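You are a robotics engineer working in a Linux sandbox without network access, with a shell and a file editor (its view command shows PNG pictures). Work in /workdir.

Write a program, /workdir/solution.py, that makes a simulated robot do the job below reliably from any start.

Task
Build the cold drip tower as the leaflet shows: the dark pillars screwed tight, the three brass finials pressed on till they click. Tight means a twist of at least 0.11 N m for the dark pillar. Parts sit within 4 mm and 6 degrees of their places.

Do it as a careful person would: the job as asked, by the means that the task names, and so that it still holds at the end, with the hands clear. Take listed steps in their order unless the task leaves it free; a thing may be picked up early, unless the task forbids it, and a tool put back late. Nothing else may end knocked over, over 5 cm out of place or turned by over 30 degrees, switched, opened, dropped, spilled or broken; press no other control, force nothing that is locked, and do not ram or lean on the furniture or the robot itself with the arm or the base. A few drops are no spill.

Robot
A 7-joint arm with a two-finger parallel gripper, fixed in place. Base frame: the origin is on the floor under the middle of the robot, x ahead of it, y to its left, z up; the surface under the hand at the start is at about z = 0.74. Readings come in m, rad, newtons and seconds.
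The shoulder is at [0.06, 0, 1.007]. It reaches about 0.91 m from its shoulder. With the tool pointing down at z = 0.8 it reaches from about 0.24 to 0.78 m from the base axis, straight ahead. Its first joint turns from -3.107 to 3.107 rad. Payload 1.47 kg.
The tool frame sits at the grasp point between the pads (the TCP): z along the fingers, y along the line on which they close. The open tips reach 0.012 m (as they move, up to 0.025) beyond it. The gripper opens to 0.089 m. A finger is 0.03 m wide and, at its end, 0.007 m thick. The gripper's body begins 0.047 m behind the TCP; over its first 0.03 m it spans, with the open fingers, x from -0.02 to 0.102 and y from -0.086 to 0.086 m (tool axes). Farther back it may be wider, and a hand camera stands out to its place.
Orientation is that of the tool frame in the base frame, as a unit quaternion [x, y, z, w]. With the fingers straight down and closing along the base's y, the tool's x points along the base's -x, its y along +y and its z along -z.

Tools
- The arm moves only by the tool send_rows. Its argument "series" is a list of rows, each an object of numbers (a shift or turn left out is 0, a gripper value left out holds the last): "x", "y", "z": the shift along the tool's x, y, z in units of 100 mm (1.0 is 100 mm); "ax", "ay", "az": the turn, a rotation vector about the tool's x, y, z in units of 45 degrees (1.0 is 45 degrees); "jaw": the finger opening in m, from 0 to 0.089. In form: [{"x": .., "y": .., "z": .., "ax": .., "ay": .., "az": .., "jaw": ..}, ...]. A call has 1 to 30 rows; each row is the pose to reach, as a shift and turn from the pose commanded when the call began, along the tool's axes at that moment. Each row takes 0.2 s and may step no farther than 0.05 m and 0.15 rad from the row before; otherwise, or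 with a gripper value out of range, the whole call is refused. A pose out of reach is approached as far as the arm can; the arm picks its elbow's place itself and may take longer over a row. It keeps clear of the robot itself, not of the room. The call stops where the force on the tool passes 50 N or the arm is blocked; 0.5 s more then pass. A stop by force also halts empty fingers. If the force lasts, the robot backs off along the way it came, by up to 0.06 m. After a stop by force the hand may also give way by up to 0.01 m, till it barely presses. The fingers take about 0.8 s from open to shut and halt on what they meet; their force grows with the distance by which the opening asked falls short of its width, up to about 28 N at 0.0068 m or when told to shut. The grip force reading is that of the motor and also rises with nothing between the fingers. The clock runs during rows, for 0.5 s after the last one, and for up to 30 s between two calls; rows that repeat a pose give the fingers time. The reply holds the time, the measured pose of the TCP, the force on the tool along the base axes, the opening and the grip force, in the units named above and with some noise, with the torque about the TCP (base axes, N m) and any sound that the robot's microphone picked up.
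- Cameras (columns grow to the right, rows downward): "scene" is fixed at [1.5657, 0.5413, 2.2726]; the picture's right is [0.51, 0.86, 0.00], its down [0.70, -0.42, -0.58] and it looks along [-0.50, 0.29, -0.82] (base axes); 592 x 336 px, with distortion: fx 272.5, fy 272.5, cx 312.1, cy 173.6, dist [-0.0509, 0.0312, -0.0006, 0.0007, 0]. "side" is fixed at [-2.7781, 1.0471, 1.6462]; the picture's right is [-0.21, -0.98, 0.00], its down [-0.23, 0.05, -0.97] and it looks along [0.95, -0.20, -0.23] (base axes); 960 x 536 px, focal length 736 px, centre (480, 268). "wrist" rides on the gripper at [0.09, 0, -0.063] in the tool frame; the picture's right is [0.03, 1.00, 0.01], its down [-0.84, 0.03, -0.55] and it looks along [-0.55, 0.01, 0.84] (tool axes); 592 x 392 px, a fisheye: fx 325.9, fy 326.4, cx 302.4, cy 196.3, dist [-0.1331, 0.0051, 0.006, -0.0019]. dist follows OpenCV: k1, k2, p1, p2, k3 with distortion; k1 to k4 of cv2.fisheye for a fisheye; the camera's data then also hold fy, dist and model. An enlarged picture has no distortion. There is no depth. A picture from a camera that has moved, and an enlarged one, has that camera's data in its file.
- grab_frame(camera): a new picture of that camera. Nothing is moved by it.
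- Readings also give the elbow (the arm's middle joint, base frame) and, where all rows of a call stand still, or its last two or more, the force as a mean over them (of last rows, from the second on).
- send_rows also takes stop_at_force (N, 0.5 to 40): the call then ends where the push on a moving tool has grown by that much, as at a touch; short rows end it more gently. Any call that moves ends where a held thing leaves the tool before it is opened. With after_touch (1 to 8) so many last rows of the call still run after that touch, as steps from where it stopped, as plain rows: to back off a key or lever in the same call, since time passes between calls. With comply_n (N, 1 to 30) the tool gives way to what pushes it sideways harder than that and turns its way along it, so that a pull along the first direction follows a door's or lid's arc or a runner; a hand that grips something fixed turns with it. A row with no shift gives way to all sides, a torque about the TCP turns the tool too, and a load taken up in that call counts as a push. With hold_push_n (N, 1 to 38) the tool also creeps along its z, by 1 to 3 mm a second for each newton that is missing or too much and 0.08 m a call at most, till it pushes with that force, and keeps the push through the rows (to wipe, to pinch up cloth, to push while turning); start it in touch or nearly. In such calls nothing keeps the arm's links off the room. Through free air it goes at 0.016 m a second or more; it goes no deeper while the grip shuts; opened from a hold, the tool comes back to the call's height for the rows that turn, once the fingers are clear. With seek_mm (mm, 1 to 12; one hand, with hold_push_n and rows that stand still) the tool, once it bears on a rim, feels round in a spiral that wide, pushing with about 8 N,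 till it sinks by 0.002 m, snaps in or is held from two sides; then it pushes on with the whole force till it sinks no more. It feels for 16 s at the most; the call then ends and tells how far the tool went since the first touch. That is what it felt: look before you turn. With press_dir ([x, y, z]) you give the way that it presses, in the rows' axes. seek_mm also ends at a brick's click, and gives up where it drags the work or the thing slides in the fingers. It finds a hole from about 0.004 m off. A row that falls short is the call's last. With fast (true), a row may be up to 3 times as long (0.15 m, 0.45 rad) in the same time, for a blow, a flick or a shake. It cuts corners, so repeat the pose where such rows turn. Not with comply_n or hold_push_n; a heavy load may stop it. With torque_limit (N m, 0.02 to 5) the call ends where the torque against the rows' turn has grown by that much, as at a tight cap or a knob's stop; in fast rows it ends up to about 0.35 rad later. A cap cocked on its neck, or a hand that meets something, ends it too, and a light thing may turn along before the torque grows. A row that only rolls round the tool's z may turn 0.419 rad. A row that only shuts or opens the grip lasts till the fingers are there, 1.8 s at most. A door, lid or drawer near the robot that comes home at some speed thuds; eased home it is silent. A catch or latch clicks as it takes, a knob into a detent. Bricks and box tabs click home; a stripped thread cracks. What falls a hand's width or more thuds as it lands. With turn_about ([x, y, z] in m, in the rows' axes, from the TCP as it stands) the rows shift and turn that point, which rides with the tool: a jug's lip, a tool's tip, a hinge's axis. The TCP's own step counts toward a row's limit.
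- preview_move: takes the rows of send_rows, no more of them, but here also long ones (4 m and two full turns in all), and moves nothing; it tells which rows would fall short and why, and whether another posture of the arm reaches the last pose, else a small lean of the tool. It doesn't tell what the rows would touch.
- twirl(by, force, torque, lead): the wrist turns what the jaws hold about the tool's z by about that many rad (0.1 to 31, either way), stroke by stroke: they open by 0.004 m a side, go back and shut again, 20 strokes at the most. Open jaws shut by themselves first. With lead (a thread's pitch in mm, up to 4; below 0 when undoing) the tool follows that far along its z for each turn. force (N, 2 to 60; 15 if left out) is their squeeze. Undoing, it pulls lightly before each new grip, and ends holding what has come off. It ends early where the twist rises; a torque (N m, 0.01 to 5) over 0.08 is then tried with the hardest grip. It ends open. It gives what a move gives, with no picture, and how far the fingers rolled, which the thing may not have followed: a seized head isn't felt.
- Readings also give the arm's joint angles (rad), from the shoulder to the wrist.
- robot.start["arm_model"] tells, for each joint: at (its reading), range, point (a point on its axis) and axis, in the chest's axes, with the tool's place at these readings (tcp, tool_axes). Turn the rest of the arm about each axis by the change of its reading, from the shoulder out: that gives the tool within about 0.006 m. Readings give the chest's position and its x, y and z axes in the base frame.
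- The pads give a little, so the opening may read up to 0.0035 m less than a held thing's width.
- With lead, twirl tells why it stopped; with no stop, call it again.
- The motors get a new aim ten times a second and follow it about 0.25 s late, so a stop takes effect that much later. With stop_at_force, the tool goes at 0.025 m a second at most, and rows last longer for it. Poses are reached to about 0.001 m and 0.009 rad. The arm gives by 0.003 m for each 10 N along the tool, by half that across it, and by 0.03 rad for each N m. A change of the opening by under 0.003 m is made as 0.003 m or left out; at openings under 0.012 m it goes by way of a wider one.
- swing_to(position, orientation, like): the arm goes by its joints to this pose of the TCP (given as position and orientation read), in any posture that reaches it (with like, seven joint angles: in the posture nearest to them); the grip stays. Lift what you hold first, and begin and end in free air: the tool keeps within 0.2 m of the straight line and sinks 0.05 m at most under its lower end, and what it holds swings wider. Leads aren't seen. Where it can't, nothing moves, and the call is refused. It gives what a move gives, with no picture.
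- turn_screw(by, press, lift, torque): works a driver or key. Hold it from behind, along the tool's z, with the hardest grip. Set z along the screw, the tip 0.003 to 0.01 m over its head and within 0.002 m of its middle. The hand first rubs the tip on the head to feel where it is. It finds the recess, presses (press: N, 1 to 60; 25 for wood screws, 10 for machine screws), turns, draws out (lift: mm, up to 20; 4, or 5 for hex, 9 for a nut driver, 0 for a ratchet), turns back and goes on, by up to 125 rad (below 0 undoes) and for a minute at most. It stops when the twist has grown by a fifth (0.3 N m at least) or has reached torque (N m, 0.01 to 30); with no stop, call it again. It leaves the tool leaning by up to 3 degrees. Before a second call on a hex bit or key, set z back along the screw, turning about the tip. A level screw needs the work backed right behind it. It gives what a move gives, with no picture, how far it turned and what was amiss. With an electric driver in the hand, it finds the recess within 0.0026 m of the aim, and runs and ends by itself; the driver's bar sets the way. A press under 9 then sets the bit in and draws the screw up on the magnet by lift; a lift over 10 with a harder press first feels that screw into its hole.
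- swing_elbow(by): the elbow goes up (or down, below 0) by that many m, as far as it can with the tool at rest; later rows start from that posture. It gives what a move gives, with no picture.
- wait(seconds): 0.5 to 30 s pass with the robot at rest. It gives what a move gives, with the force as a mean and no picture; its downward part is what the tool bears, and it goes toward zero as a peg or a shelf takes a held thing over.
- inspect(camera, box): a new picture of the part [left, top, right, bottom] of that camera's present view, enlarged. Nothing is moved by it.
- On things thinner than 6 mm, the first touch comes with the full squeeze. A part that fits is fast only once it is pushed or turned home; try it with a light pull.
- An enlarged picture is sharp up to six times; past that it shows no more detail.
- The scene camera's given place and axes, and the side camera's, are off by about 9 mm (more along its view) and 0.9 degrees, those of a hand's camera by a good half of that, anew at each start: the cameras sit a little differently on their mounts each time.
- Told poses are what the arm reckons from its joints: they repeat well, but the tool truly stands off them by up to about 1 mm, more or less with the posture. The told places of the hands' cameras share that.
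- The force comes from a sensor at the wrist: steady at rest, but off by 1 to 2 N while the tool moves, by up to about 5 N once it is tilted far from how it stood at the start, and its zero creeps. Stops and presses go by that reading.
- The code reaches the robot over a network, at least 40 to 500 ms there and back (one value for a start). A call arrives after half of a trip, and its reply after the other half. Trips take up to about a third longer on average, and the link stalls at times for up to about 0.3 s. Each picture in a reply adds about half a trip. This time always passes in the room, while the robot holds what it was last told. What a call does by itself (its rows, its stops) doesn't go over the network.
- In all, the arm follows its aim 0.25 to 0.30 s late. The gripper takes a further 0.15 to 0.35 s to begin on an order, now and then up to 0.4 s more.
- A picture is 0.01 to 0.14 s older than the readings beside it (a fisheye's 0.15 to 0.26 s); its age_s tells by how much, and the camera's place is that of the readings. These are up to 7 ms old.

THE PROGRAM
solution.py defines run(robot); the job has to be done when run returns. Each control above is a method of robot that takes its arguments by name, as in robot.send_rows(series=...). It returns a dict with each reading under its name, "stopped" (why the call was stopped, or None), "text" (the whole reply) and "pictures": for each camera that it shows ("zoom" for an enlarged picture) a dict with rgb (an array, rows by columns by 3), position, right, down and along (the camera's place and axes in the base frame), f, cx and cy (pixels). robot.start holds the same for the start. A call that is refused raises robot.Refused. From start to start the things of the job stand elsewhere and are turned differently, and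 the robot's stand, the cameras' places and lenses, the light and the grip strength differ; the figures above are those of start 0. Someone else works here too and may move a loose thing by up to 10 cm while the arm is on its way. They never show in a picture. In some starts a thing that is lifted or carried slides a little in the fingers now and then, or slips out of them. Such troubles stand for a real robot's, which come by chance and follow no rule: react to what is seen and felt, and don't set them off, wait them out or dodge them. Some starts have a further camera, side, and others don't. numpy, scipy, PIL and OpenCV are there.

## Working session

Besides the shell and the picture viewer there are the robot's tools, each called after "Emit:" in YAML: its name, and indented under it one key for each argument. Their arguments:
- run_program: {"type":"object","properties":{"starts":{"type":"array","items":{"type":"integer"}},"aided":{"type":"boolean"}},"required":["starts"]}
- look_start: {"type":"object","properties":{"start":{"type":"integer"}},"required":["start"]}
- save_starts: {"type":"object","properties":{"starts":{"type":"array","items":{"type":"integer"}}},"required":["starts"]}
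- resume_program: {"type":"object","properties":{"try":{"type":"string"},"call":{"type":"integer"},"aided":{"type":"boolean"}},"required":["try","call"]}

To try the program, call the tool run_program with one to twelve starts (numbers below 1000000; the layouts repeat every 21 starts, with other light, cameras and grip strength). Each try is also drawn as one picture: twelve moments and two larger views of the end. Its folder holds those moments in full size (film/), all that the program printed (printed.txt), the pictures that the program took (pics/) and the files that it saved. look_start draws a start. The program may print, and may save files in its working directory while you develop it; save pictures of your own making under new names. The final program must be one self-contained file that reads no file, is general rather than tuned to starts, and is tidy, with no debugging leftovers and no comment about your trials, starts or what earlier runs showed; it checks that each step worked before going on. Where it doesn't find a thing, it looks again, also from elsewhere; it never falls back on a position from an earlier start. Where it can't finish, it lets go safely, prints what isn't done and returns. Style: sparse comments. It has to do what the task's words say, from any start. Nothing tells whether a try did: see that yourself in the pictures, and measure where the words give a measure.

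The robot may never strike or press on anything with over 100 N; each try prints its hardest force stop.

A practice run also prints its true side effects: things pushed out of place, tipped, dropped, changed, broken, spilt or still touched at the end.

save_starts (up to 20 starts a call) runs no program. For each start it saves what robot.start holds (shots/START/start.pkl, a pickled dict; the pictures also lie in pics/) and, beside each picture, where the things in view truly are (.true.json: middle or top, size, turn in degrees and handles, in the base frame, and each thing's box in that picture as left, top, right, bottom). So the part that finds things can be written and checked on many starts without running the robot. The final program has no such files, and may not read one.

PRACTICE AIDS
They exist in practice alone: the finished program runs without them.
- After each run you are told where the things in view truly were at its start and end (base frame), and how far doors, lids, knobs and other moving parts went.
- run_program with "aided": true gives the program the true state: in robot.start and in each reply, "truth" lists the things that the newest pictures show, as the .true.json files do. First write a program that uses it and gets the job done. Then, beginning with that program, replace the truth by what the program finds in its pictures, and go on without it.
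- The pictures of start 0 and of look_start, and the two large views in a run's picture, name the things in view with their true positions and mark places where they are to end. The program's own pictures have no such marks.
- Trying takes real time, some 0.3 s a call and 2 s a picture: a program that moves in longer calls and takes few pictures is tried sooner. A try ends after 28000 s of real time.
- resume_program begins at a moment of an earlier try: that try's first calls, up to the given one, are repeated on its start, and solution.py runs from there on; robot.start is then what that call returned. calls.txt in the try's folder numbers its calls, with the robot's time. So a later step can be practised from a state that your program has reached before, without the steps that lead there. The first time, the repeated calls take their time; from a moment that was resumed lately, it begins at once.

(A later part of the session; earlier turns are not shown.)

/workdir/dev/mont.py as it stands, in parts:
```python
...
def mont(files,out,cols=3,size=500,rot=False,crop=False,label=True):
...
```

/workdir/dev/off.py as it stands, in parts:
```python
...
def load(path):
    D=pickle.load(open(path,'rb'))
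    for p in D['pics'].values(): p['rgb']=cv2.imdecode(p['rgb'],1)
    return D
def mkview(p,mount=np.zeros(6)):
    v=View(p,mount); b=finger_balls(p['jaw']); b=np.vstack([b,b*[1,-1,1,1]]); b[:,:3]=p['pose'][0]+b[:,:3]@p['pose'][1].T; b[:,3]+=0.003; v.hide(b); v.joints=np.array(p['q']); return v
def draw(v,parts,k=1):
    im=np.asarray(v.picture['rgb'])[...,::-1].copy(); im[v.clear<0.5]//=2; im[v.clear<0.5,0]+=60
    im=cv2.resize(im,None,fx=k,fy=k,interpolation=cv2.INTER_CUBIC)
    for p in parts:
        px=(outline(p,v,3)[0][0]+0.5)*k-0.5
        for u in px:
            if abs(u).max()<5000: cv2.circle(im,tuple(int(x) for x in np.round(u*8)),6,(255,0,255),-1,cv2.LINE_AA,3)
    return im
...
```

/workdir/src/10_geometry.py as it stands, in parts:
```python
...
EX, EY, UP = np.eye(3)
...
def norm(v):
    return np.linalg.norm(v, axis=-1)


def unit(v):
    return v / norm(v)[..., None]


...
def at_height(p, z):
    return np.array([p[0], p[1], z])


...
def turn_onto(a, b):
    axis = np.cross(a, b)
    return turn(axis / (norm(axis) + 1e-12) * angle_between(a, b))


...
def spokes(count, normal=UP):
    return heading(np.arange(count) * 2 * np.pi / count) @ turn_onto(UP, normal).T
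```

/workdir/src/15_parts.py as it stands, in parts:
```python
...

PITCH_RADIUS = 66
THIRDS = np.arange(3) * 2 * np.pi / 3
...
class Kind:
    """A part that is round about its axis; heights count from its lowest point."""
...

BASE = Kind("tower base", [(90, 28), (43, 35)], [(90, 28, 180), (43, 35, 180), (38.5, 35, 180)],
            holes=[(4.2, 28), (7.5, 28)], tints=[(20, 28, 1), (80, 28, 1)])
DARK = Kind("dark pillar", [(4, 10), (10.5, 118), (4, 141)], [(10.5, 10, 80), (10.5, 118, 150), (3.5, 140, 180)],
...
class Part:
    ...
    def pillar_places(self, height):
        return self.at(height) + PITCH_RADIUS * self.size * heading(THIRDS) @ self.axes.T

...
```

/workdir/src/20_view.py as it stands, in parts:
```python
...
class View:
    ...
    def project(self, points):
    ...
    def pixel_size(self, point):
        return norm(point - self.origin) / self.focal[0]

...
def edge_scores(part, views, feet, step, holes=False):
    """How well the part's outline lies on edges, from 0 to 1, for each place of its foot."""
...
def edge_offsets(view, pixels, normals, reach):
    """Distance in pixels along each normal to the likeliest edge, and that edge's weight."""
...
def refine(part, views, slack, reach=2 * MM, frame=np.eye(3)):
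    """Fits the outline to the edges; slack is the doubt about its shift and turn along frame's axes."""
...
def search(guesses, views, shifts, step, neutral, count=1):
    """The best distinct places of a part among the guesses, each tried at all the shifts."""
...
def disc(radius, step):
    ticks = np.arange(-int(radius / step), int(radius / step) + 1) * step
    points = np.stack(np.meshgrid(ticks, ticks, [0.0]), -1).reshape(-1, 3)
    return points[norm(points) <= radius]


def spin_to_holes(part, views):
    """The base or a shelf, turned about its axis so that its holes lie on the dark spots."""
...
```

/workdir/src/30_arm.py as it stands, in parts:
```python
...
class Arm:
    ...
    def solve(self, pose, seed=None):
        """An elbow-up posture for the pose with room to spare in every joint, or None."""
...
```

```bash
cd /workdir && cat src/20_view.py src/30_arm.py
```

```text
# ---------------------------------------------------------------- pictures

class View:
    """A wrist picture with its camera, corrected by the error (shift, turn) of its mount."""

    def __init__(self, picture, mount):
        self.picture = picture
        self.tones = np.log(np.asarray(picture["rgb"], np.float32) + 25)
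        self.focal = np.array([picture["f"], picture.get("fy", picture["f"])])
        self.middle = np.array([picture["cx"], picture["cy"]]) - 0.5
        self.fisheye = picture["dist"] if picture.get("model") == "fisheye" else None
        self.clear = np.ones(self.tones.shape[:2], np.float32)
        self.remount(mount)

    def remount(self, mount):
        told = np.stack([self.picture[name] for name in ("right", "down", "along")], 1)
        self.origin = self.picture["position"] + told @ mount[:3]
        self.axes = told @ turn(mount[3:])

    def project(self, points):
        local = (points - self.origin) @ self.axes
        if self.fisheye is None:
            flat = local[..., :2] / np.maximum(local[..., 2:], 1e-4)
        else:
            off = np.hypot(local[..., 0], local[..., 1]) + 1e-12
            angle = np.arctan2(off, local[..., 2])
            bent = angle * np.polyval(np.r_[self.fisheye[::-1], 1], angle ** 2)
            flat = local[..., :2] * (np.where(angle < 0.93, bent, 9) / off)[..., None]
        return flat * self.focal + self.middle

    def pixel_size(self, point):
        return norm(point - self.origin) / self.focal[0]

    def hide(self, balls):
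        """Marks what lies behind these balls (x, y, z, radius) as not to be seen."""
        balls = balls[(balls[:, :3] - self.origin) @ self.axes[:, 2] > 0.03]
        for ball in balls:
            rim = ball[:3] + ball[3] * spokes(12, unit(self.origin - ball[:3]))
            pixels = self.project(rim)
            if np.abs(pixels).max() < 2000:
                cv2.fillConvexPoly(self.clear, np.round(pixels).astype(np.int32), 0)

    def edge_field(self, blur):
        """Direction of the edges as a doubled angle, about 1 long at any clear edge."""
        smooth = cv2.GaussianBlur(self.tones, (0, 0), blur)
        across, down = (cv2.Sobel(smooth, cv2.CV_32F, *order, scale=blur / 8) for order in ((1, 0), (0, 1)))
        xx, yy, xy = (across ** 2).sum(2), (down ** 2).sum(2), (across * down).sum(2)
        weight = self.clear / (xx + yy + 0.04 ** 2)
        return np.dstack([(xx - yy) * weight, 2 * xy * weight, self.clear])

    def warmth(self):
        return np.dstack([cv2.blur(self.tones[..., 0] - self.tones[..., 2], (2, 2)), self.clear])


def lookup(image, pixels):
    return cv2.remap(image, pixels.astype(np.float32), None, cv2.INTER_LINEAR)


def outline(part, view, spacing, feet=None, holes=True):
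    """Pixels along the part's edges for each place of its foot, with the unit normals there."""
    kind, rows = part.kind, []
    circles = [(radius, height, arc, 0, 0) for radius, height, arc in kind.rings]
    if holes:
        circles += [(radius, height, 180, x, y) for radius, height in kind.holes
                    for x, y, _ in PITCH_RADIUS * heading(THIRDS)]
    for radius, height, arc, x, y in circles:
        count = int(np.sqrt(radius * 20) * np.radians(2 * arc) / spacing) + 2
        for angle in np.radians(arc) * ((np.arange(count) + 0.5) * 2 / count - 1):
            cos, sin = np.cos(angle), np.sin(angle)
            rows.append((radius * cos, radius * sin, height, -sin, cos, 0, x, y))
    for r0, z0, r1, z1 in kind.flanks:
        for radius, height in np.linspace((r0, z0), (r1, z1), int(np.hypot(r1 - r0, z1 - z0) / spacing) + 2):
            rows += [(0, side * radius, height, 0, side * (r1 - r0), z1 - z0, 0, 0) for side in (-1, 1)]
    rows = np.array(rows)
    feet = part.foot[None] if feet is None else feet
    side = unit(np.cross(part.axis, view.origin - feet) + 1e-9)
    frames = np.stack([np.cross(side, part.axis), side, np.broadcast_to(part.axis, side.shape)], 1)
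    points = feet[:, None] + part.size * (rows[:, :3] @ frames + rows[:, 6:] @ part.axes.T[:2])
    pixels = view.project(points)
    along = unit(view.project(points + 1e-4 * unit(rows[:, 3:6]) @ frames) - pixels + 1e-12)
    return pixels, along[..., ::-1] * [1, -1]


def edge_scores(part, views, feet, step, holes=False):
    """How well the part's outline lies on edges, from 0 to 1, for each place of its foot."""
    total, seen = np.zeros((2, len(feet)))
    for view in views:
        rays = unit(feet + part.middle - part.foot - view.origin)
        near = np.flatnonzero(rays @ view.axes[:, 2] > 0.7)
        if not len(near):
            continue
        edges = view.edge_field(max(0.8, 0.4 * step / np.median(view.pixel_size(feet[near]))))
        for batch in np.array_split(near, len(near) // 4000 + 1):
            pixels, normals = outline(part, view, 9 if part.kind is not FINIAL else 4, feet[batch], holes)
            found, (nx, ny) = lookup(edges, pixels), np.moveaxis(normals, 2, 0)
            total[batch] += (found[..., 0] * (nx * nx - ny * ny) + found[..., 1] * 2 * nx * ny).mean(1)
            seen[batch] += found[..., 2].mean(1)
    return total / np.maximum(seen, min(1.5, 0.5 * len(views)))


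def tint_scores(part, views, feet, neutral):
    """How well the part's colours are met, from 0 to 1, for each place of its foot."""
    total, seen = np.zeros((2, len(part.kind.tints), len(feet)))
    for view in views:
        warmth = view.warmth()
        near = np.flatnonzero(unit(feet + part.middle - part.foot - view.origin) @ view.axes[:, 2] > 0.7)
        for batch in np.array_split(near, len(near) // 20000 + 1) if len(near) else []:
            for index, (radius, height, tint) in enumerate(part.kind.tints):
                ring = part.size * (height * part.axis + radius * spokes(8 if radius else 1, part.axis))
                found = lookup(warmth, view.project(feet[batch, None] + ring))
                excess = found[..., 0] - neutral
                met = {1: excess / 0.15 - 0.6, 0: 2 - np.abs(excess) / 0.17, -1: -excess / 0.15 - 0.4}[tint]
                total[index, batch] += (np.clip(met, 0, 1) * found[..., 1]).mean(1)
                seen[index, batch] += found[..., 1].mean(1)
    return ((total + 0.02) / (seen + 0.05)).min(0)


def edge_offsets(view, pixels, normals, reach):
    """Distance in pixels along each normal to the likeliest edge, and that edge's weight."""
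    reach = max(reach, 1.5)
    step = max(0.5, reach / 12)
    offsets = np.arange(-np.ceil(reach / step) - 3, np.ceil(reach / step) + 4) * step
    line = pixels[:, None] + offsets[:, None] * normals[:, None]
    along = normals[:, None, ::-1] * [1, -1]
    tones = sum(np.exp(0.5 * lookup(view.tones, line + k * along)) for k in (-2, -1, 0, 1, 2))
    slope = norm(ndimage.gaussian_filter1d(tones, max(1, 1 / step), 1, order=1)) / step
    slope /= tones.mean((1, 2))[:, None]
    before, here, after = slope[:, 2:-4], slope[:, 3:-3], slope[:, 4:-2]
    strength = here / (here + 0.02)
    merit = strength * (here >= before) * (here > after) * np.exp(-(offsets[3:-3] / reach) ** 2)
    best = np.arange(len(pixels)), merit.argmax(1)
    fine = 0.5 * (after - before)[best] / np.maximum((2 * here - before - after)[best], 1e-9)
    clear = lookup(view.clear, line[:, 3:-3]).min(1) > 0.9
    weight = np.clip(here[best] / 0.012 - 0.4, 0, 1) * (merit[best] > 0) * clear
    return offsets[3:-3][best[1]] + np.clip(fine, -1, 1) * step, weight, clear


def refine(part, views, slack, reach=2 * MM, frame=np.eye(3)):
    """Fits the outline to the edges; slack is the doubt about its shift and turn along frame's axes."""
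    basis = np.kron(np.eye(2), frame) * slack
    state, fitted, score = np.zeros(6), part, 0.0
    for width in np.geomspace(reach, 0.6 * MM, 6):
        slopes, misses, weights, hits = [], [], [], []
        for view in views:
            (pixels,), (normals,) = outline(fitted, view, 2)
            pixel = view.pixel_size(fitted.middle)
            miss, weight, clear = edge_offsets(view, pixels, normals, width / pixel)
            moved = [outline(part.nudged(basis @ (state + step)), view, 2)[0][0] for step in 1e-3 * np.eye(6)]
            slopes.append(((np.array(moved) - pixels) * normals).sum(2).T * 1e3 * pixel)
            misses.append(miss * pixel)
            weights.append(weight / (0.5 * MM + pixel) ** 2)
            hits.append((weight * (np.abs(miss) * pixel < 0.4 * MM + 0.5 * pixel))[clear])
        slope, miss, weight = np.vstack(slopes), np.concatenate(misses), np.concatenate(weights)
        change = np.zeros(6)
        for spread in (1, 0.5, 0.3, 0.3):
            trust = weight / (1 + ((miss - slope @ change) / (spread * width)) ** 2)
            change = np.linalg.solve((slope.T * trust) @ slope + np.eye(6), (slope.T * trust) @ miss - state)
        state += change
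        fitted = part.nudged(basis @ state)
        hits = np.concatenate(hits)
        score = hits.sum() / max(len(hits), 0.3 * len(pixels))
    fitted.score = score
    return fitted


def search(guesses, views, shifts, step, neutral, count=1):
    """The best distinct places of a part among the guesses, each tried at all the shifts."""
    found = []
    for guess in guesses:
        feet = guess.foot + shifts
        tint = tint_scores(guess, views, feet, neutral)
        feet, tint = feet[tint > 0.41], tint[tint > 0.41]
        scores = edge_scores(guess, views, feet, step) * np.minimum(1, tint / 0.7)
        for _ in range(count if len(feet) else 0):
            best = scores.argmax()
            found.append(guess.placed(feet[best], score=scores[best]))
            scores[norm(feet - feet[best]) < 1.6 * guess.kind.radius * guess.size] = -1
    distinct = []
    for part in sorted(found, key=lambda part: -part.score):
        if all(norm(part.middle - other.middle) > 1.6 * part.kind.radius * part.size for other in distinct):
            distinct.append(part)
    return distinct[:count]


def disc(radius, step):
    ticks = np.arange(-int(radius / step), int(radius / step) + 1) * step
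    points = np.stack(np.meshgrid(ticks, ticks, [0.0]), -1).reshape(-1, 3)
    return points[norm(points) <= radius]


def spin_to_holes(part, views):
    """The base or a shelf, turned about its axis so that its holes lie on the dark spots."""
    angles = np.radians(np.arange(360))
    rings = np.array([PITCH_RADIUS + off for off in (-1.5, 1.5, -8, 8)])[:, None, None] * heading(angles)
    points = part.at(part.kind.holes[0][1]) + part.size * rings @ part.axes.T
    darkness = np.zeros(360)
    for view in views:
        pixels = view.project(points)
        red = lookup(view.tones, pixels)[..., 0]
        darkness += (red[2:].min(0) - red[:2].mean(0)) * (lookup(view.clear, pixels).min(0) > 0.9)
    darkness = ndimage.gaussian_filter1d(darkness.reshape(3, 120).sum(0), 2, mode="wrap")
    return part.placed(part.foot, part.axes @ turn(angles[darkness.argmax()] * UP))


# ---------------------------------------------------------------- the arm

class Arm:
    """Kinematics of the arm, used to try motions before they are made."""

    def __init__(self, start):
        model, chest = start["arm_model"], np.array(start["chest position"])
        self.at = np.array(model["at"])
        self.low, self.high = np.array(model["range"]).T
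        self.points = np.array(model["point"] + [model["tcp"]]) + chest
        self.axes = unit(np.array(model["axis"]))
        self.tool = Rotation.from_matrix(np.array(model["tool_axes"]).T).as_matrix()
        self.skew = np.array([np.cross(np.eye(3), axis) for axis in self.axes])
        self.shoulder = self.points[0]

    def forward(self, joints):
        """Joint points with the TCP last, joint axes, and the tool's axes."""
        change = (joints - self.at)[:, None, None]
        turns = np.eye(3) + np.sin(change) * self.skew + (1 - np.cos(change)) * self.skew @ self.skew
        frames = np.array(list(itertools.accumulate(turns, np.matmul)))
        links = np.einsum("nij,nj->ni", frames, np.diff(self.points, axis=0))
        points = np.cumsum(np.vstack([self.shoulder, links]), 0)
        return points, np.einsum("nij,nj->ni", frames, self.axes), frames[-1] @ self.tool

    def solve(self, pose, seed=None):
        """An elbow-up posture for the pose with room to spare in every joint, or None."""
        position, axes = pose
        azimuth, _, _, roll, outward, sideways = self.to_polar(pose)
        joints = np.array([azimuth, 0.2, 0, 1.7, sideways, 1.3 - 0.5 * outward, -roll] if seed is None else seed)
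        free = np.arange(7) != 2
        for _ in range(25):
            points, pivots, tool = self.forward(joints)
            error = np.r_[position - points[-1], 0.3 * turn_of(axes @ tool.T)]
            if norm(error) < 0.3 * MM:
                inside = np.all((joints > self.low + 0.12) & (joints < self.high - 0.12))
                return joints if inside and joints[3] > 0.8 and joints[5] > 0.25 else None
            jacobian = np.c_[np.cross(pivots, points[-1] - points[:7]), 0.3 * pivots][free]
            step = np.linalg.solve(jacobian @ jacobian.T + 1e-4 * np.eye(6), jacobian @ error)
            joints[free] += step / max(1, 2 * np.abs(step).max())
        return None

    def azimuth(self, point):
        return bearing(point - self.shoulder)

    def to_polar(self, pose):
        """Azimuth, radius, height, and the tool's roll and two leans against the radial."""
        position, axes = pose
        azimuth = self.azimuth(position)
        axes = turn(-azimuth * UP) @ axes
        lean = turn_onto(-UP, axes[:, 2])
        sideways, inward, _ = turn_of(lean)
        return np.array([azimuth, norm((position - self.shoulder)[:2]), position[2],
                         bearing(lean.T @ axes[:, 0]), -inward, sideways])

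    def from_polar(self, polar):
        azimuth, radius, height, roll, outward, sideways = polar
        axes = turn(azimuth * UP) @ turn([sideways, -outward, 0]) @ tool_axes(roll)
        return at_height(self.shoulder + radius * heading(azimuth), height), axes

    def balls(self, joints):
        points = self.forward(joints)[0]
        centres = np.vstack([np.linspace(points[3], points[4], 7), np.linspace(points[5], points[6], 3)])
        return np.c_[centres, np.full(len(centres), 0.06)]


def fingertip(opening):
    """How far the tips reach beyond the TCP at this opening."""
    return np.sqrt(0.055 ** 2 - (opening / 2 - 0.009) ** 2) - 0.030


def finger_balls(opening):
    half, tip = opening / 2 / MM, fingertip(opening) / MM
    finger = [(x, half + 3.5, tip - back, 4) for x in (-12, 0, 12) for back in (4, 12)]
    finger += [(x, half + size, tip - back, size) for x in (-9, 9) for back, size in ((22, 6), (33, 8))]
    finger += [(0, half + 14, tip - 47, 15), (0, half + 25, tip - 62, 16), (0, half / 2 + 35, tip / 2 - 76, 18)]
    return np.array(finger) * MM


def hand_balls(opening):
    """The gripper with its camera as balls (x, y, z, radius) in the tool frame."""
    body = np.array([(0, 0, -67, 20), (0, 22, -105, 40), (0, -22, -105, 40), (0, 0, -145, 44), (0, 0, -195, 46),
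                     (0, 0, -247, 50), (95, 0, -75, 30), (68, 0, -110, 14), (45, 0, -135, 14)]) * MM
    finger = finger_balls(opening)
    return np.vstack([finger, finger * [1, -1, 1, 1], body])
```

```bash
cd /workdir && cat dev/off.py dev/t_cal.py dev/collect.py dev/mont.py
```

```text
import pickle,glob,sys,time,json,os
sys.path.insert(0,'/workdir/dev')
for f in sorted(glob.glob('/workdir/src/*.py')): exec(compile(open(f).read(),f,'exec'))
from mont import mont
np.set_printoptions(suppress=True,linewidth=200)
def load(path):
    D=pickle.load(open(path,'rb'))
    for p in D['pics'].values(): p['rgb']=cv2.imdecode(p['rgb'],1)
    return D
def mkview(p,mount=np.zeros(6)):
    v=View(p,mount); b=finger_balls(p['jaw']); b=np.vstack([b,b*[1,-1,1,1]]); b[:,:3]=p['pose'][0]+b[:,:3]@p['pose'][1].T; b[:,3]+=0.003; v.hide(b); v.joints=np.array(p['q']); return v
def draw(v,parts,k=1):
    im=np.asarray(v.picture['rgb'])[...,::-1].copy(); im[v.clear<0.5]//=2; im[v.clear<0.5,0]+=60
    im=cv2.resize(im,None,fx=k,fy=k,interpolation=cv2.INTER_CUBIC)
    for p in parts:
        px=(outline(p,v,3)[0][0]+0.5)*k-0.5
        for u in px:
            if abs(u).max()<5000: cv2.circle(im,tuple(int(x) for x in np.round(u*8)),6,(255,0,255),-1,cv2.LINE_AA,3)
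    return im
KINDS={k.name:k for k in [BASE,DARK,PALE,CARAFE,SHELF,TUBE,BASKET,CUP,GLOBE,COVER,FINIAL]}
exec(open('/workdir/dev/off.py').read())
INSERT=Kind('insert',[(7.5,0)],[(4.2,0,180),(7.5,0,180)])
out={}
for path in sorted(glob.glob('/workdir/runs/011_*/data.pkl')):
    D=load(path); T=D['start']['truth']; arm=Arm(D['start']); t0=time.time()
    sv=[mkview(p) for n,p in D['pics'].items() if n.startswith('sv')]
    g=disc(0.72,0.005); g=g[(norm(g)>0.28)&(abs(bearing(g)-0.2)<1.5)]
    w=[v.warmth()[150:300,200:400,0] for v in sv]; neutral=np.percentile(w,25)
    b=search([Part(BASE,s*MM,at_height(arm.shoulder,0.74)) for s in (0.91,0.97,1.03,1.09)],sv,g,0.008,neutral,2)
    print(path[-18:-9],'base',np.round((b[0].foot-T[0]['centre'])[:2]*1e3),b[0].size*180,T[0]['size'][0],np.round([x.score for x in b],2),round(neutral,2),round(time.time()-t0,1))
    base=b[0]; cal=[mkview(p) for n,p in D['pics'].items() if n.startswith('cal')]; obs=[]; sc=[]
    for v in cal:
        c=search([Part(BASE,base.size*k,base.foot) for k in np.arange(0.93,1.08,0.02)],[v],disc(0.026,0.002),0.003,neutral)[0]
        c=refine(c,[v],[0.005,0.005,0.01,0.01,0.01,0],0.003); c=refine(spin_to_holes(c,[v]),[v],[0.003,0.003,0.005,0.01,0.01,0.03])
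        hs=[refine(Part(INSERT,c.size,h,c.axes),[v],[0.002,0.002,0,0,0,0],0.001) for h in c.pillar_places(28)]
        obs.append(v.project(np.array([h.foot for h in hs]))); sc.append((c.score,min(h.score for h in hs)))
    def res(x):
        H=x[6:9]+x[9]*heading(x[10]+THIRDS); out=[]
        for v,o in zip(cal,obs):
            v.remount(x[:6]); P0,_,R0=arm.forward(v.joints); P1,_,R1=arm.forward(v.joints+x[11:18]); Dm=R1@R0.T
            v.origin=P1[-1]+Dm@(v.origin-P0[-1]); v.axes=Dm@v.axes; u=v.project(H)
            out.append(min((np.roll(o,k,0)-u for k in range(3)),key=lambda e:(e**2).sum())*v.pixel_size(x[6:9])*1e3)
        return np.r_[np.ravel(out),x[11:18]/0.0012*0.15]
    s=least_squares(res,np.r_[np.zeros(6),c.at(28),66*c.size,bearing(c.axes[:,0]),np.zeros(7)],x_scale=0.01)
    x=s.x; size=x[9]/66; sd=np.sqrt(np.diag(np.linalg.inv(s.jac.T@s.jac)))*0.15
    print('   ',len(cal),np.round(np.min(sc,0),2),'mount',np.round(x[:6]*1e3,1),'dq',np.round(x[11:]*1e3,1),'rms',round(np.sqrt(np.mean(s.fun**2)),2),'err',np.round((x[6:8]-T[0]['centre'][:2])*1e3,1),round((x[8]-28*size-T[0]['foot_top_z'][0])*1e3,1),round((size*180-T[0]['size'][0])*1e3,1),'sd',np.round(sd[[0,1,2,8,9]]*1e3,2))
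    out[path]=x
pickle.dump(out,open('/tmp/cal.pkl','wb'))
import pickle
def run(robot):
    arm=Arm(robot.start); st={'r':robot.start}; T=robot.start['truth']; D={'start':{k:v for k,v in robot.start.items() if k!='pictures'},'pics':{}}
    pose=lambda:(np.array(st['r']['position']),Rotation.from_quat(st['r']['orientation']).as_matrix())
    v0=View(robot.start['pictures']['wrist']); p,R=pose(); cp=R.T@(v0.origin-p); cR=R.T@v0.axes
    def go(ps,jaw=None):
        p0,R0=pose(); a,b=arm.to_polar((p0,R0)),arm.to_polar(ps)
        n=int(max(norm(ps[0]-p0)/0.035,(abs(b-a)[[0,3,4,5]]).sum()/0.13))+1
        P=[arm.from_polar(x) for x in np.linspace(a,b,n+1)[1:]]+[ps]
        while P:
            rows=[dict(zip('x y z ax ay az'.split(),np.r_[R0.T@(p-p0)*10,turn_of(R0.T@R)*4/np.pi].tolist())) for p,R in P[:30]]
            if jaw: rows[0]['jaw']=jaw
            st['r']=robot.send_rows(series=rows); p0,R0=P[:30][-1]; P=P[30:]
        if norm(pose()[0]-ps[0])>0.003: print('short',pose()[0]-ps[0],st['r']['joint angles'],arm.solve(ps))
    def swing(ps):
        q=arm.solve(ps); st['r']=robot.swing_to(position=ps[0].tolist(),orientation=Rotation.from_matrix(ps[1]).as_quat().tolist(),like=q.tolist())
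        if abs(q-st['r']['joint angles']).max()>0.1: print('swing',np.round(q,2),st['r']['joint angles'])
    def keep(n,r,k):
        p=dict(r['pictures'][k]); p['rgb']=cv2.imencode('.png',p['rgb'])[1]; D['pics'][n]=dict(p,q=st['r']['joint angles'],pose=pose(),jaw=st['r']['grip_width'],truth=r.get('truth'))
    def zoom(n,c,rad):
        p,R=pose(); v0.origin=p+R@cp; v0.axes=R@cR; u=v0.project(c); h=rad/norm(c-v0.origin)*v0.focal[0]
        keep(n,robot.inspect(camera='wrist',box=np.clip(np.r_[u-h,u+h],0,[592,392]*2).tolist()),'zoom')
    p,R=pose(); st['r']=robot.send_rows(series=[{'z':float((p[2]-1.14)*10*k/6)} for k in range(1,7)])
    pitch=np.arctan2(-cR[0,2],cR[2,2])
    for i,a in enumerate(np.radians(np.arange(-70,111,20))):
        R=tool_axes(a,pitch+0.05); ps=(at_height(arm.shoulder+0.52*heading(a),1.22)-R@cp,R)
        (swing if i==0 else go)(ps); keep(f'sv{i}',robot.grab_frame(camera='wrist'),'wrist')
    b=np.array(T[0]['centre'])+[0,0,0.01]; a=arm.azimuth(b); tz=T[0]['foot_top_z'][0]
    for i,(roll,lean,d,u,w) in enumerate([(0,0.4,0.40,0,-0.2),(0,0.1,0.27,0.45,-0.2),(0,0.1,0.27,-0.45,-0.2),(0,0,0.21,0,-0.1),(2.1,0,0.3,0,-0.2),(1.5,0.5,0.3,0,-0.2),(-1.5,0.5,0.3,0,-0.2),(-2.1,0,0.3,0,-0.2)]):
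        R=tool_axes(a+roll,lean); ps=(b-R@cR@unit(np.array([u,w,1]))*d-R@cp,R)
        if arm.solve(ps) is None: print('no',i); continue
        (swing if i==0 else go)(ps); zoom(f'cal{i}',b,0.1)
    for i,t in sorted(enumerate(T),key=lambda e:arm.azimuth(np.array(e[1]['centre']))):
        if i==0 or t['name']=='pillar board': continue
        c=np.array(t['centre']); a=arm.azimuth(c)
        for lean in (0,0.15,0.3,0.45):
            R=tool_axes(a,lean); ps=(at_height(c,max(t['foot_top_z'][1]+0.10,tz+0.22 if t['name'].split()[1] in('pillar','cup') else tz+0.17)),R)
            if arm.solve(ps) is not None: break
        x,y=arm.to_polar(pose()),arm.to_polar(ps)
        for m in (x,y):
            if m[2]<tz+0.215:
                m[2]=tz+0.22; m[1]=min(m[1],0.68); go(arm.from_polar(m))
        if abs(st['r']['joint angles'][2])>0.35: swing(arm.from_polar(y))
        go(ps); zoom(f'look{i}',c,max(t['size'])*0.5+0.03)
    pickle.dump(D,open('data.pkl','wb'))
import sys,cv2,numpy as np
def mont(files,out,cols=3,size=500,rot=False,crop=False,label=True):
    ims=[]
    for f in files:
        im=cv2.imread(f) if isinstance(f,str) else f
        if rot: im=im[::-1,::-1].copy()
        h,w=im.shape[:2]
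        if crop and w>h: im=im[:,(w-h)//2:(w+h)//2]; h,w=im.shape[:2]
        k=size/w; im=cv2.resize(im,(size,int(h*k)),interpolation=cv2.INTER_AREA if k<1 else cv2.INTER_CUBIC)
        if label and isinstance(f,str): cv2.putText(im,'/'.join(f.split('/')[-2:])[-44:-4],(3,14),0,0.45,(0,255,255),1)
        ims.append(im)
    H=max(i.shape[0] for i in ims); rows=(len(ims)+cols-1)//cols
    M=np.zeros((rows*H,cols*size,3),np.uint8)
    for i,im in enumerate(ims): M[i//cols*H:i//cols*H+im.shape[0],i%cols*size:(i%cols+1)*size]=im
    cv2.imwrite(out,M)
if __name__=='__main__':
    out,cols,size,flags=sys.argv[1:5]
    mont(sys.argv[5:],out,int(cols),int(size),'r' in flags,'c' in flags,'n' not in flags)
```

```bash
cd /workdir && cat > /tmp/d1.py <<'E'
exec(open('/workdir/dev/off.py').read())
INSERT=Kind('insert',[(7.5,0)],[(4.2,0,180),(7.5,0,180)])
D=load('/workdir/runs/011_start3/data.pkl'); T=D['start']['truth']
cal=[mkview(p) for n,p in D['pics'].items() if n.startswith('cal')]
base=Part(BASE,T[0]['size'][0]/180,at_height(T[0]['centre'],T[0]['foot_top_z'][0]))
ims=[]
for v in cal[:6]:
    c=search([Part(BASE,base.size*k,base.foot) for k in np.arange(0.93,1.08,0.02)],[v],disc(0.026,0.002),0.003,0)[0]
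    c=refine(c,[v],[0.005,0.005,0.01,0.01,0.01,0],0.003); c=refine(spin_to_holes(c,[v]),[v],[0.003,0.003,0.005,0.01,0.01,0.03])
    hs=[refine(Part(INSERT,c.size,h,c.axes),[v],[0.002,0.002,0,0,0,0],0.001) for h in c.pillar_places(28)]
    print(c.score,[h.score for h in hs])
    ims.append(draw(v,[c]))
mont(ims,'/tmp/a.png',3,592)
E
python3 /tmp/d1.py; ls runs/011_start3 runs/011_start3/film
```

```text
0.6355543 [np.float32(1.0), np.float32(1.0), np.float32(0.44313484)]
0.57575756 [np.float32(0.7714286), np.float32(0.6142857), np.float32(0.71428573)]
0.6780303 [np.float32(1.0), np.float32(0.74285716), np.float32(1.0)]
0.6121848 [np.float32(1.0), np.float32(1.0), np.float32(1.0)]
0.59428567 [np.float32(1.0), np.float32(1.0), np.float32(1.0)]
0.6885648 [np.float32(1.0), np.float32(0.520097), np.float32(1.0)]
runs/011_start3:
calls.txt
data.pkl
film
film.png
pics
printed.txt
solution.py

runs/011_start3/film:
00_0s.png
01_12s.png
02_19s.png
03_33s.png
04_50s.png
05_61s.png
06_67s.png
07_78s.png
08_90s.png
09_102s.png
10_107s.png
11_118s.png
```

View /tmp/a.png

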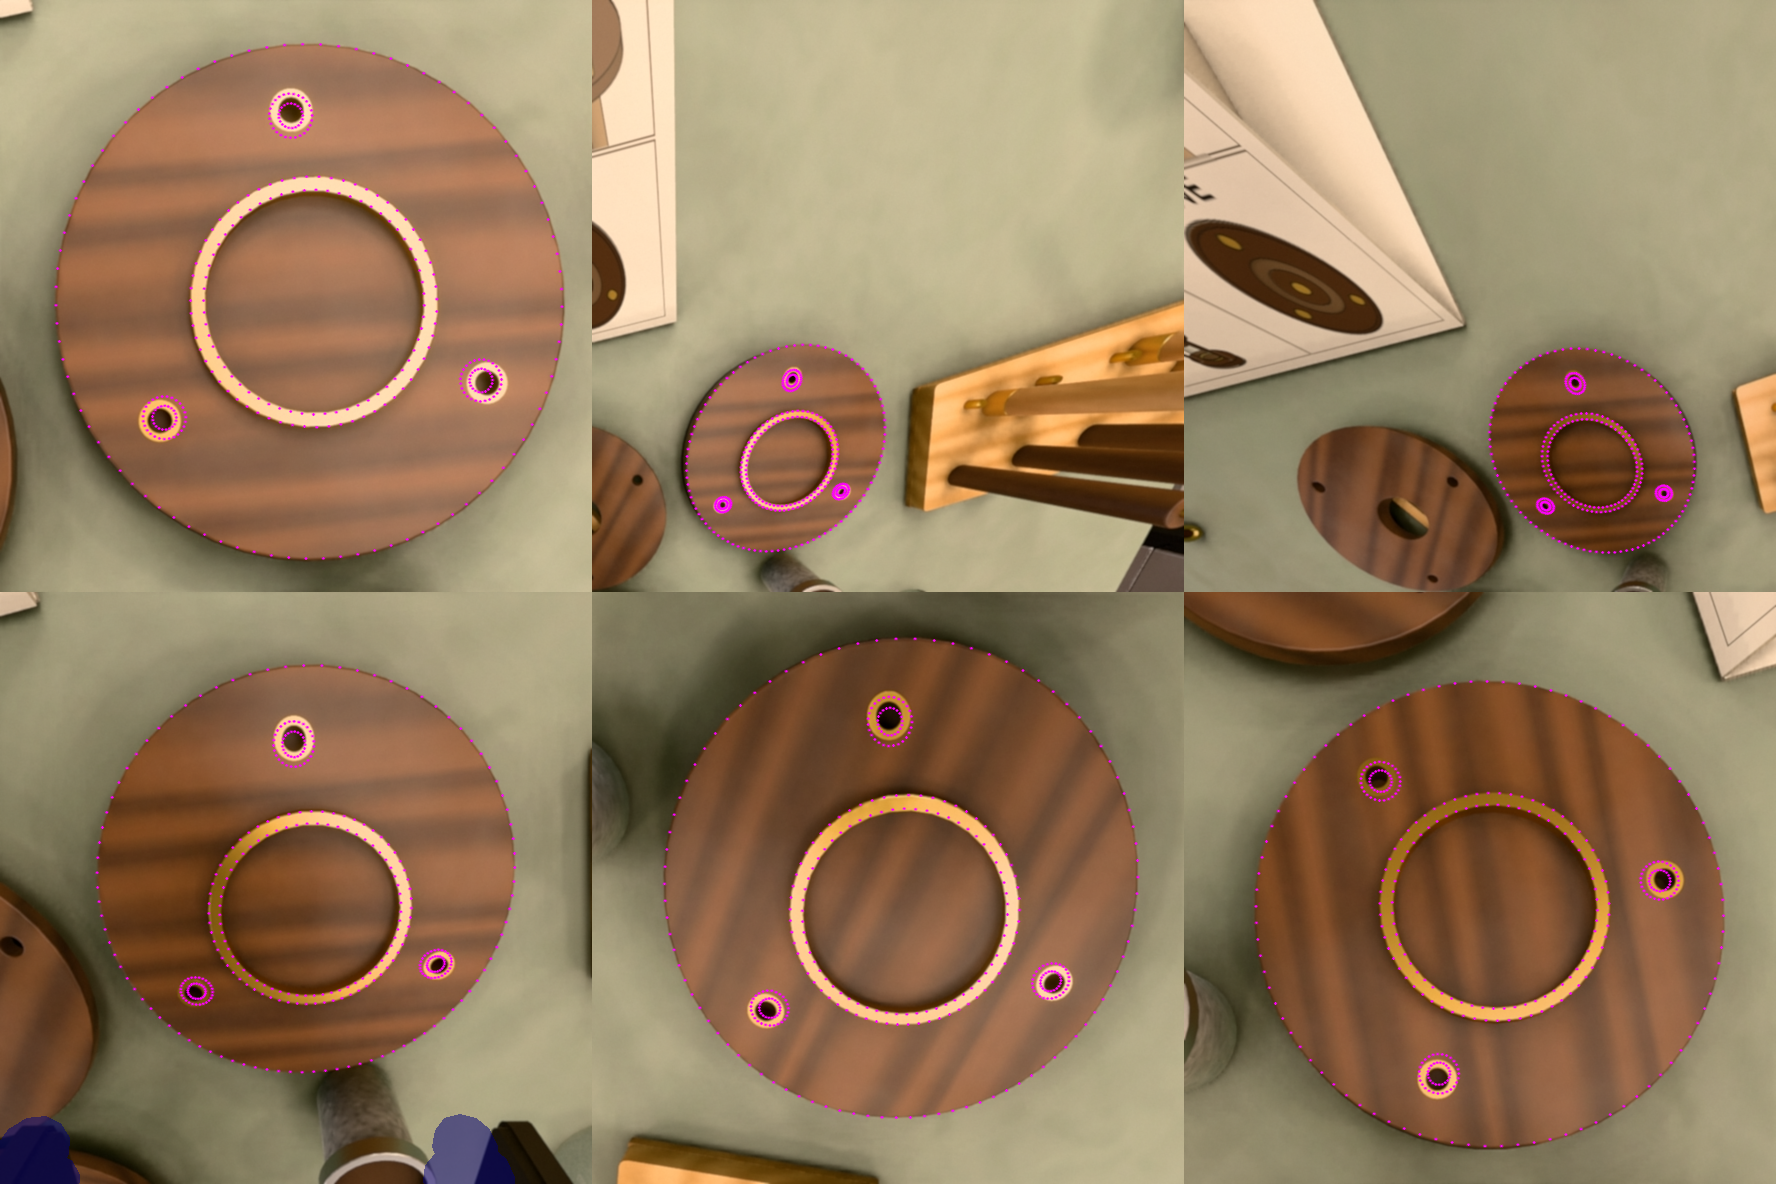

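```bash
cd /workdir && cat > /tmp/d1.py <<'E'
exec(open('/workdir/dev/off.py').read())
def circ(v,c,ax,r,reach):
    # free circle fit in the plane
    for w in (reach,reach*0.7,0.0005,0.0005):
        sp=spokes(90,ax); px=v.project(c+r*sp); d=v.project(c+(r+1e-4)*sp)-px
        t=unit(np.roll(px,-1,0)-np.roll(px,1,0)); n=t[:,::-1]*[1,-1]; g=(d*n).sum(1)/1e-4
        m,wt,cl=edge_offsets(v,px,n,w/v.pixel_size(c)); m=m/g
        A=np.c_[sp@turn_onto(UP,ax)[:,:2],np.ones(90)]; x=np.zeros(3)
        for k in (1,0.5,0.3): 
            W=wt/(1+((m-A@x)/(k*w))**2); x=np.linalg.solve((A.T*W)@A+1e-6*np.eye(3),(A.T*W)@m)
        c=c+turn_onto(UP,ax)[:,:2]@x[:2]; r+=x[2]
    return c,r
INSERT=Kind('insert',[(7.5,0)],[(4.2,0,180),(7.5,0,180)],tints=[(0,0,1)])
for path in sorted(glob.glob('/workdir/runs/011_*/data.pkl')):
  D=load(path); T=D['start']['truth']
  cal=[mkview(p) for n,p in D['pics'].items() if n in('cal0','cal5')]
  base=Part(BASE,T[0]['size'][0]/180,at_height(T[0]['centre'],T[0]['foot_top_z'][0]))
  for v in cal:
    c=search([Part(BASE,base.size,base.foot+k*UP) for k in np.arange(-0.012,0.013,0.004)],[v],disc(0.026,0.002),0.003,0)[0]
    c=refine(c,[v],[0.005,0.005,0.01,0.01,0.01,0],0.003); c=refine(spin_to_holes(c,[v]),[v],[0.003,0.003,0.005,0.01,0.01,0.03])
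    C,R=circ(v,c.at(28),c.axis,90*c.size,0.0015)
    hs=[]
    for h in c.pillar_places(28):
        f=h+disc(0.004,0.0003); s=edge_scores(Part(INSERT,c.size,h,c.axes),[v],f,0.0005); h=f[s.argmax()]
        hs.append(circ(v,h,c.axis,4.2*c.size,0.0008)+circ(v,h,c.axis,7.5*c.size,0.0008))
    H=np.array([h[0] for h in hs])
    print(path[-18:-9],round(c.size*1e3,3),'R',round(R*1e3,2),'pitch',np.round(norm(H-C)*1e3,2),np.round(np.mean(norm(H-C))/R*90,2),'hole',np.round([h[1]*1e3 for h in hs],2),np.round([h[3]*1e3 for h in hs],2),'ring',[round(circ(v,c.at(35),c.axis,r*c.size,0.0015)[1]*1e3,2) for r in (38.5,43)])
  print('    ',[(t['name'].split()[-1],[round(x/base.size,1) for x in t['size'][1:]]) for t in T if t['name'].split()[0] in('tower','glass','coffee','globe','round')])
E
python3 /tmp/d1.py
```

```text
1_start13 1.078 R 97.23 pitch [73.14 73.73 73.81] 68.09 hole [4.75 4.72 4.73] [7.9  7.94 7.94] ring [np.float64(41.27), np.float64(46.31)]
1_start13 1.078 R 97.23 pitch [73.31 73.65 73.87] 68.13 hole [4.76 4.73 4.71] [7.9  7.93 7.95] ring [np.float64(41.31), np.float64(46.36)]
     [('base', [180.0, 35.3]), ('carafe', [72.4, 91.9]), ('shelf', [164.2, 10.2]), ('shelf', [164.2, 10.2]), ('tube', [55.7, 85.4]), ('basket', [55.7, 70.5]), ('globe', [84.4, 103.0]), ('cover', [58.5, 33.4])]
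1_start18 0.928 R 83.58 pitch [63.04 63.52 63.14] 68.1 hole [4.   3.98 3.99] [6.82 6.88 6.82] ring [np.float64(35.44), np.float64(39.87)]
1_start18 0.928 R 83.58 pitch [63.04 62.8  62.82] 67.72 hole [3.97 3.89 3.93] [6.79 6.83 6.8 ] ring [np.float64(35.23), np.float64(39.67)]
     [('base', [180.0, 35.6]), ('carafe', [72.2, 91.6]), ('shelf', [163.8, 9.7]), ('shelf', [163.8, 9.7]), ('tube', [56.0, 85.1]), ('basket', [56.0, 70.1]), ('globe', [85.1, 103.5]), ('cover', [58.2, 33.4])]
11_start2 1.022 R 92.13 pitch [69.45 69.49 70.14] 68.08 hole [4.39 4.42 4.39] [7.53 7.51 7.58] ring [np.float64(39.04), np.float64(43.93)]
11_start2 1.022 R 92.07 pitch [69.37 69.44 69.13] 67.75 hole [4.35 4.41 4.31] [7.48 7.49 7.51] ring [np.float64(38.83), np.float64(43.68)]
     [('base', [180.0, 35.2]), ('carafe', [71.4, 92.0]), ('shelf', [163.4, 9.8]), ('shelf', [163.4, 9.8]), ('tube', [55.8, 85.1]), ('basket', [55.8, 69.5]), ('globe', [84.1, 102.7]), ('cover', [57.7, 33.3])]
1_start20 0.956 R 86.08 pitch [64.8  65.25 65.36] 68.11 hole [4.11 4.11 4.11] [7.   7.06 7.07] ring [np.float64(36.49), np.float64(41.07)]
1_start20 0.956 R 86.28 pitch [65.16 65.07 65.15] 67.94 hole [4.12 4.1  4.07] [6.95 7.01 7.04] ring [np.float64(36.5), np.float64(41.06)]
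     [('base', [180.0, 34.5]), ('carafe', [72.2, 92.1]), ('shelf', [164.3, 10.5]), ('shelf', [164.3, 10.5]), ('tube', [55.5, 84.8]), ('basket', [55.5, 70.1]), ('globe', [84.8, 102.6]), ('cover', [57.6, 33.5])]
1_start25 1.044 R 94.13 pitch [70.93 71.55 71.21] 68.11 hole [4.47 4.45 4.45] [7.67 7.77 7.73] ring [np.float64(39.88), np.float64(44.92)]
1_start25 1.044 R 94.27 pitch [71.27 70.77 70.97] 67.79 hole [4.47 4.4  4.38] [7.65 7.73 7.7 ] ring [np.float64(39.74), np.float64(44.79)]
     [('base', [180.0, 34.5]), ('carafe', [71.8, 91.9]), ('shelf', [163.7, 9.6]), ('shelf', [163.7, 9.6]), ('tube', [55.5, 85.2]), ('basket', [55.5, 69.9]), ('globe', [84.3, 102.4]), ('cover', [57.4, 32.6])]
1_start29 1.028 R 92.58 pitch [70.03 69.7  70.15] 68.01 hole [4.26 4.32 4.27] [7.62 7.58 7.62] ring [np.float64(39.12), np.float64(44.2)]
1_start29 1.028 R 92.62 pitch [70.05 69.89 69.95] 67.99 hole [4.21 4.28 4.18] [7.6  7.56 7.65] ring [np.float64(39.12), np.float64(44.19)]
     [('base', [180.0, 35.0]), ('carafe', [72.0, 92.4]), ('shelf', [164.4, 9.7]), ('shelf', [164.4, 9.7]), ('tube', [56.4, 85.6]), ('basket', [56.4, 70.1]), ('globe', [84.6, 103.1]), ('cover', [58.4, 33.1])]
11_start3 1.078 R 97.02 pitch [73.2  73.12 73.86] 68.08 hole [4.48 4.54 4.51] [7.98 7.97 8.04] ring [np.float64(41.0), np.float64(46.31)]
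11_start3 1.078 R 97.28 pitch [73.36 73.75 73.27] 67.96 hole [4.45 4.56 4.49] [7.97 7.95 8.02] ring [np.float64(41.1), np.float64(46.37)]
     [('base', [180.0, 35.3]), ('carafe', [72.4, 91.9]), ('shelf', [164.2, 10.2]), ('shelf', [164.2, 10.2]), ('tube', [55.7, 85.4]), ('basket', [55.7, 70.5]), ('globe', [84.4, 103.0]), ('cover', [58.5, 33.4])]
1_start30 0.928 R 83.48 pitch [62.66 63.07 63.32] 67.93 hole [3.79 3.79 3.76] [6.97 7.04 7.  ] ring [np.float64(35.1), np.float64(39.88)]
1_start30 0.928 R 83.62 pitch [63.12 63.2  63.21] 68.0 hole [3.88 3.94 3.79] [6.85 6.85 7.01] ring [np.float64(35.31), np.float64(39.92)]
     [('base', [180.0, 35.6]), ('carafe', [72.2, 91.6]), ('shelf', [163.8, 9.7]), ('shelf', [163.8, 9.7]), ('tube', [56.0, 85.1]), ('basket', [56.0, 70.1]), ('globe', [85.1, 103.5]), ('cover', [58.2, 33.4])]
1_start35 1.05 R 94.63 pitch [71.28 71.51 72.02] 68.1 hole [4.54 4.55 4.54] [7.73 7.72 7.78] ring [np.float64(40.11), np.float64(45.12)]
1_start35 1.05 R 94.57 pitch [71.28 71.35 71.09] 67.8 hole [4.5  4.55 4.46] [7.67 7.67 7.71] ring [np.float64(39.92), np.float64(44.9)]
     [('base', [180.0, 35.2]), ('carafe', [72.4, 92.4]), ('shelf', [163.8, 10.5]), ('shelf', [163.8, 10.5]), ('tube', [56.2, 84.8]), ('basket', [56.2, 70.5]), ('globe', [84.8, 102.9]), ('cover', [58.1, 33.3])]
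11_start6 0.928 R 83.62 pitch [63.14 63.13 63.5 ] 68.09 hole [4.03 4.04 4.03] [6.81 6.79 6.85] ring [np.float64(35.47), np.float64(39.85)]
11_start6 0.928 R 83.81 pitch [63.07 63.43 63.27] 67.93 hole [4.05 4.03 4.03] [6.82 6.8  6.81] ring [np.float64(35.5), np.float64(39.86)]
     [('base', [180.0, 34.5]), ('carafe', [72.2, 91.6]), ('shelf', [163.8, 9.7]), ('shelf', [163.8, 9.7]), ('tube', [56.0, 85.1]), ('basket', [56.0, 70.1]), ('globe', [84.1, 102.4]), ('cover', [58.2, 33.4])]
11_start7 0.956 R 86.19 pitch [64.88 65.24 65.47] 68.08 hole [4.1  4.07 4.06] [7.04 7.05 7.08] ring [np.float64(36.5), np.float64(41.13)]
11_start7 0.956 R 86.12 pitch [64.97 65.11 65.26] 68.05 hole [4.08 4.04 4.02] [7.   7.06 7.09] ring [np.float64(36.45), np.float64(41.06)]
     [('base', [180.0, 35.6]), ('carafe', [72.2, 92.1]), ('shelf', [164.3, 10.5]), ('shelf', [164.3, 10.5]), ('tube', [56.5, 84.8]), ('basket', [56.5, 70.1]), ('globe', [84.8, 103.6]), ('cover', [58.6, 33.5])]
```

```bash
cd /workdir && sed -i 's/PITCH_RADIUS = 66/PITCH_RADIUS = 68/; s/(38.5, 35, 180)/(38.2, 35, 180)/; s/holes=\[(4.2, 28), (7.5, 28)\]/holes=[(4.3, 28), (7.35, 28)]/' src/15_parts.py && sed -i 's/66\*c.size/68*c.size/; s/x\[9\]\/66/x[9]\/68/; s/(4.2,0,180),(7.5,0,180)/(4.3,0,180),(7.35,0,180)/' dev/t_cal.py && python3 dev/t_cal.py
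```

```text
1_start13 base [2. 0.] 0.1962 0.194 [0.81 0.3 ] 0.16 1.8
    8 [0.97 0.86] mount [-0.1  1.6 -1.3 -2.3  5.  -2.9] dq [-0.   2.2  0.2  1.2  0.8  2.6  0.1] rms 0.24 err [-3.  -0.2] 2.8 -6.4 sd [0.26 0.43 0.2  0.49 0.06]
1_start18 base [-6. -2.] 0.1638 0.167 [0.8  0.34] 0.06 2.0
    8 [0.98 0.8 ] mount [-0.6 -2.9 -1.8 -1.  -5.8 -5.5] dq [ 0.   1.  -0.8 -0.3 -0.   1.8  0.2] rms 0.25 err [-0.5 -0.1] -0.4 -4.9 sd [0.28 0.47 0.21 0.54 0.06]
11_start2 base [-3. -2.] 0.1854 0.184 [0.79 0.29] 0.26 1.4
    8 [0.99 1.  ] mount [-4.6  1.6  5.8  6.6  2.1 -5.5] dq [ 0.   1.2 -3.4  0.1 -0.3 -0.7  0. ] rms 0.16 err [ 0.5 -1. ] 0.1 -6.0 sd [0.25 0.47 0.21 0.43 0.08]
1_start20 base [14. -6.] 0.1638 0.172 [0.52 0.25] 0.16 1.5
    8 [0.96 0.82] mount [-7.8  4.8  1.1 -5.7 -6.4  7.4] dq [ 0.  -0.5 -1.  -0.1  2.5  0.2  0. ] rms 0.21 err [ 0.1 -0.1] 0.5 -5.4 sd [0.27 0.41 0.21 0.51 0.05]
1_start25 base [-11.  -1.] 0.1854 0.188 [0.81 0.33] 0.01 2.6
    8 [0.95 0.8 ] mount [-2.8 -6.8  0.7  8.3 -3.4  1.3] dq [-0.  -0.8  2.3  0.2  0.5  0.8  0. ] rms 0.14 err [-0.1  1.2] 1.8 -6.5 sd [0.26 0.45 0.22 0.51 0.06]
1_start29 base [-3.  9.] 0.17459999999999998 0.185 [0.7  0.32] 0.16 1.8
    8 [0.82 0.46] mount [ 3.7 -1.5 -8.7 -3.7  6.8 -5.4] dq [-0.   1.3  0.9 -0.1 -0.3 -0.2 -0. ] rms 0.18 err [-0.5  1. ] 0.4 -4.4 sd [0.28 0.43 0.22 0.51 0.06]
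11_start3 base [ 9. -5.] 0.1962 0.194 [0.7  0.37] 0.15 1.8
    8 [0.82 0.56] mount [-6.2  5.7 10.2  1.3 -1.7  4.2] dq [ 0.  -0.4  1.5  1.3 -0.   0.1 -0. ] rms 0.2 err [-1.7  0.1] 0.9 -5.8 sd [0.25 0.43 0.21 0.44 0.06]
1_start30 base [-4.  0.] 0.1638 0.167 [0.59 0.29] 0.18 1.6
    8 [0.97 0.93] mount [-2.6  2.3 -8.2  4.6  0.5 -9.8] dq [ 0.   0.3  1.2 -0.9  1.9 -1.5  0. ] rms 0.09 err [0.9 1.2] -0.3 -4.5 sd [0.3  0.44 0.23 0.49 0.05]
1_start35 base [ 4. -0.] 0.1854 0.189 [0.78 0.37] 0.15 1.8
    8 [0.99 1.  ] mount [-0.6  0.7  8.2 -3.3  0.3 -1. ] dq [-0.   1.1  0.4 -0.6  0.8 -0.4 -0. ] rms 0.11 err [1.2 0.5] 0.4 -4.8 sd [0.25 0.41 0.21 0.49 0.07]
11_start6 base [ 4. -2.] 0.17459999999999998 0.167 [0.74 0.38] 0.12 1.9
    8 [0.98 1.  ] mount [-0.3 -4.4  8.1 -5.  -9.8 -1.6] dq [ 0.  -1.4  1.2 -0.1 -1.8 -0.4 -0.1] rms 0.12 err [-0.8 -0. ] -0.2 -5.7 sd [0.28 0.44 0.22 0.5  0.05]
11_start7 base [2. 4.] 0.1638 0.172 [0.61 0.28] 0.1 2.1
    8 [0.93 0.61] mount [-0.8  1.4 -4.  -3.3 10.9 -6.6] dq [ 0.   0.5  1.6 -0.1 -0.5  0.4  0. ] rms 0.13 err [0.4 0.4] 1.3 -4.8 sd [0.29 0.45 0.21 0.51 0.06]
```

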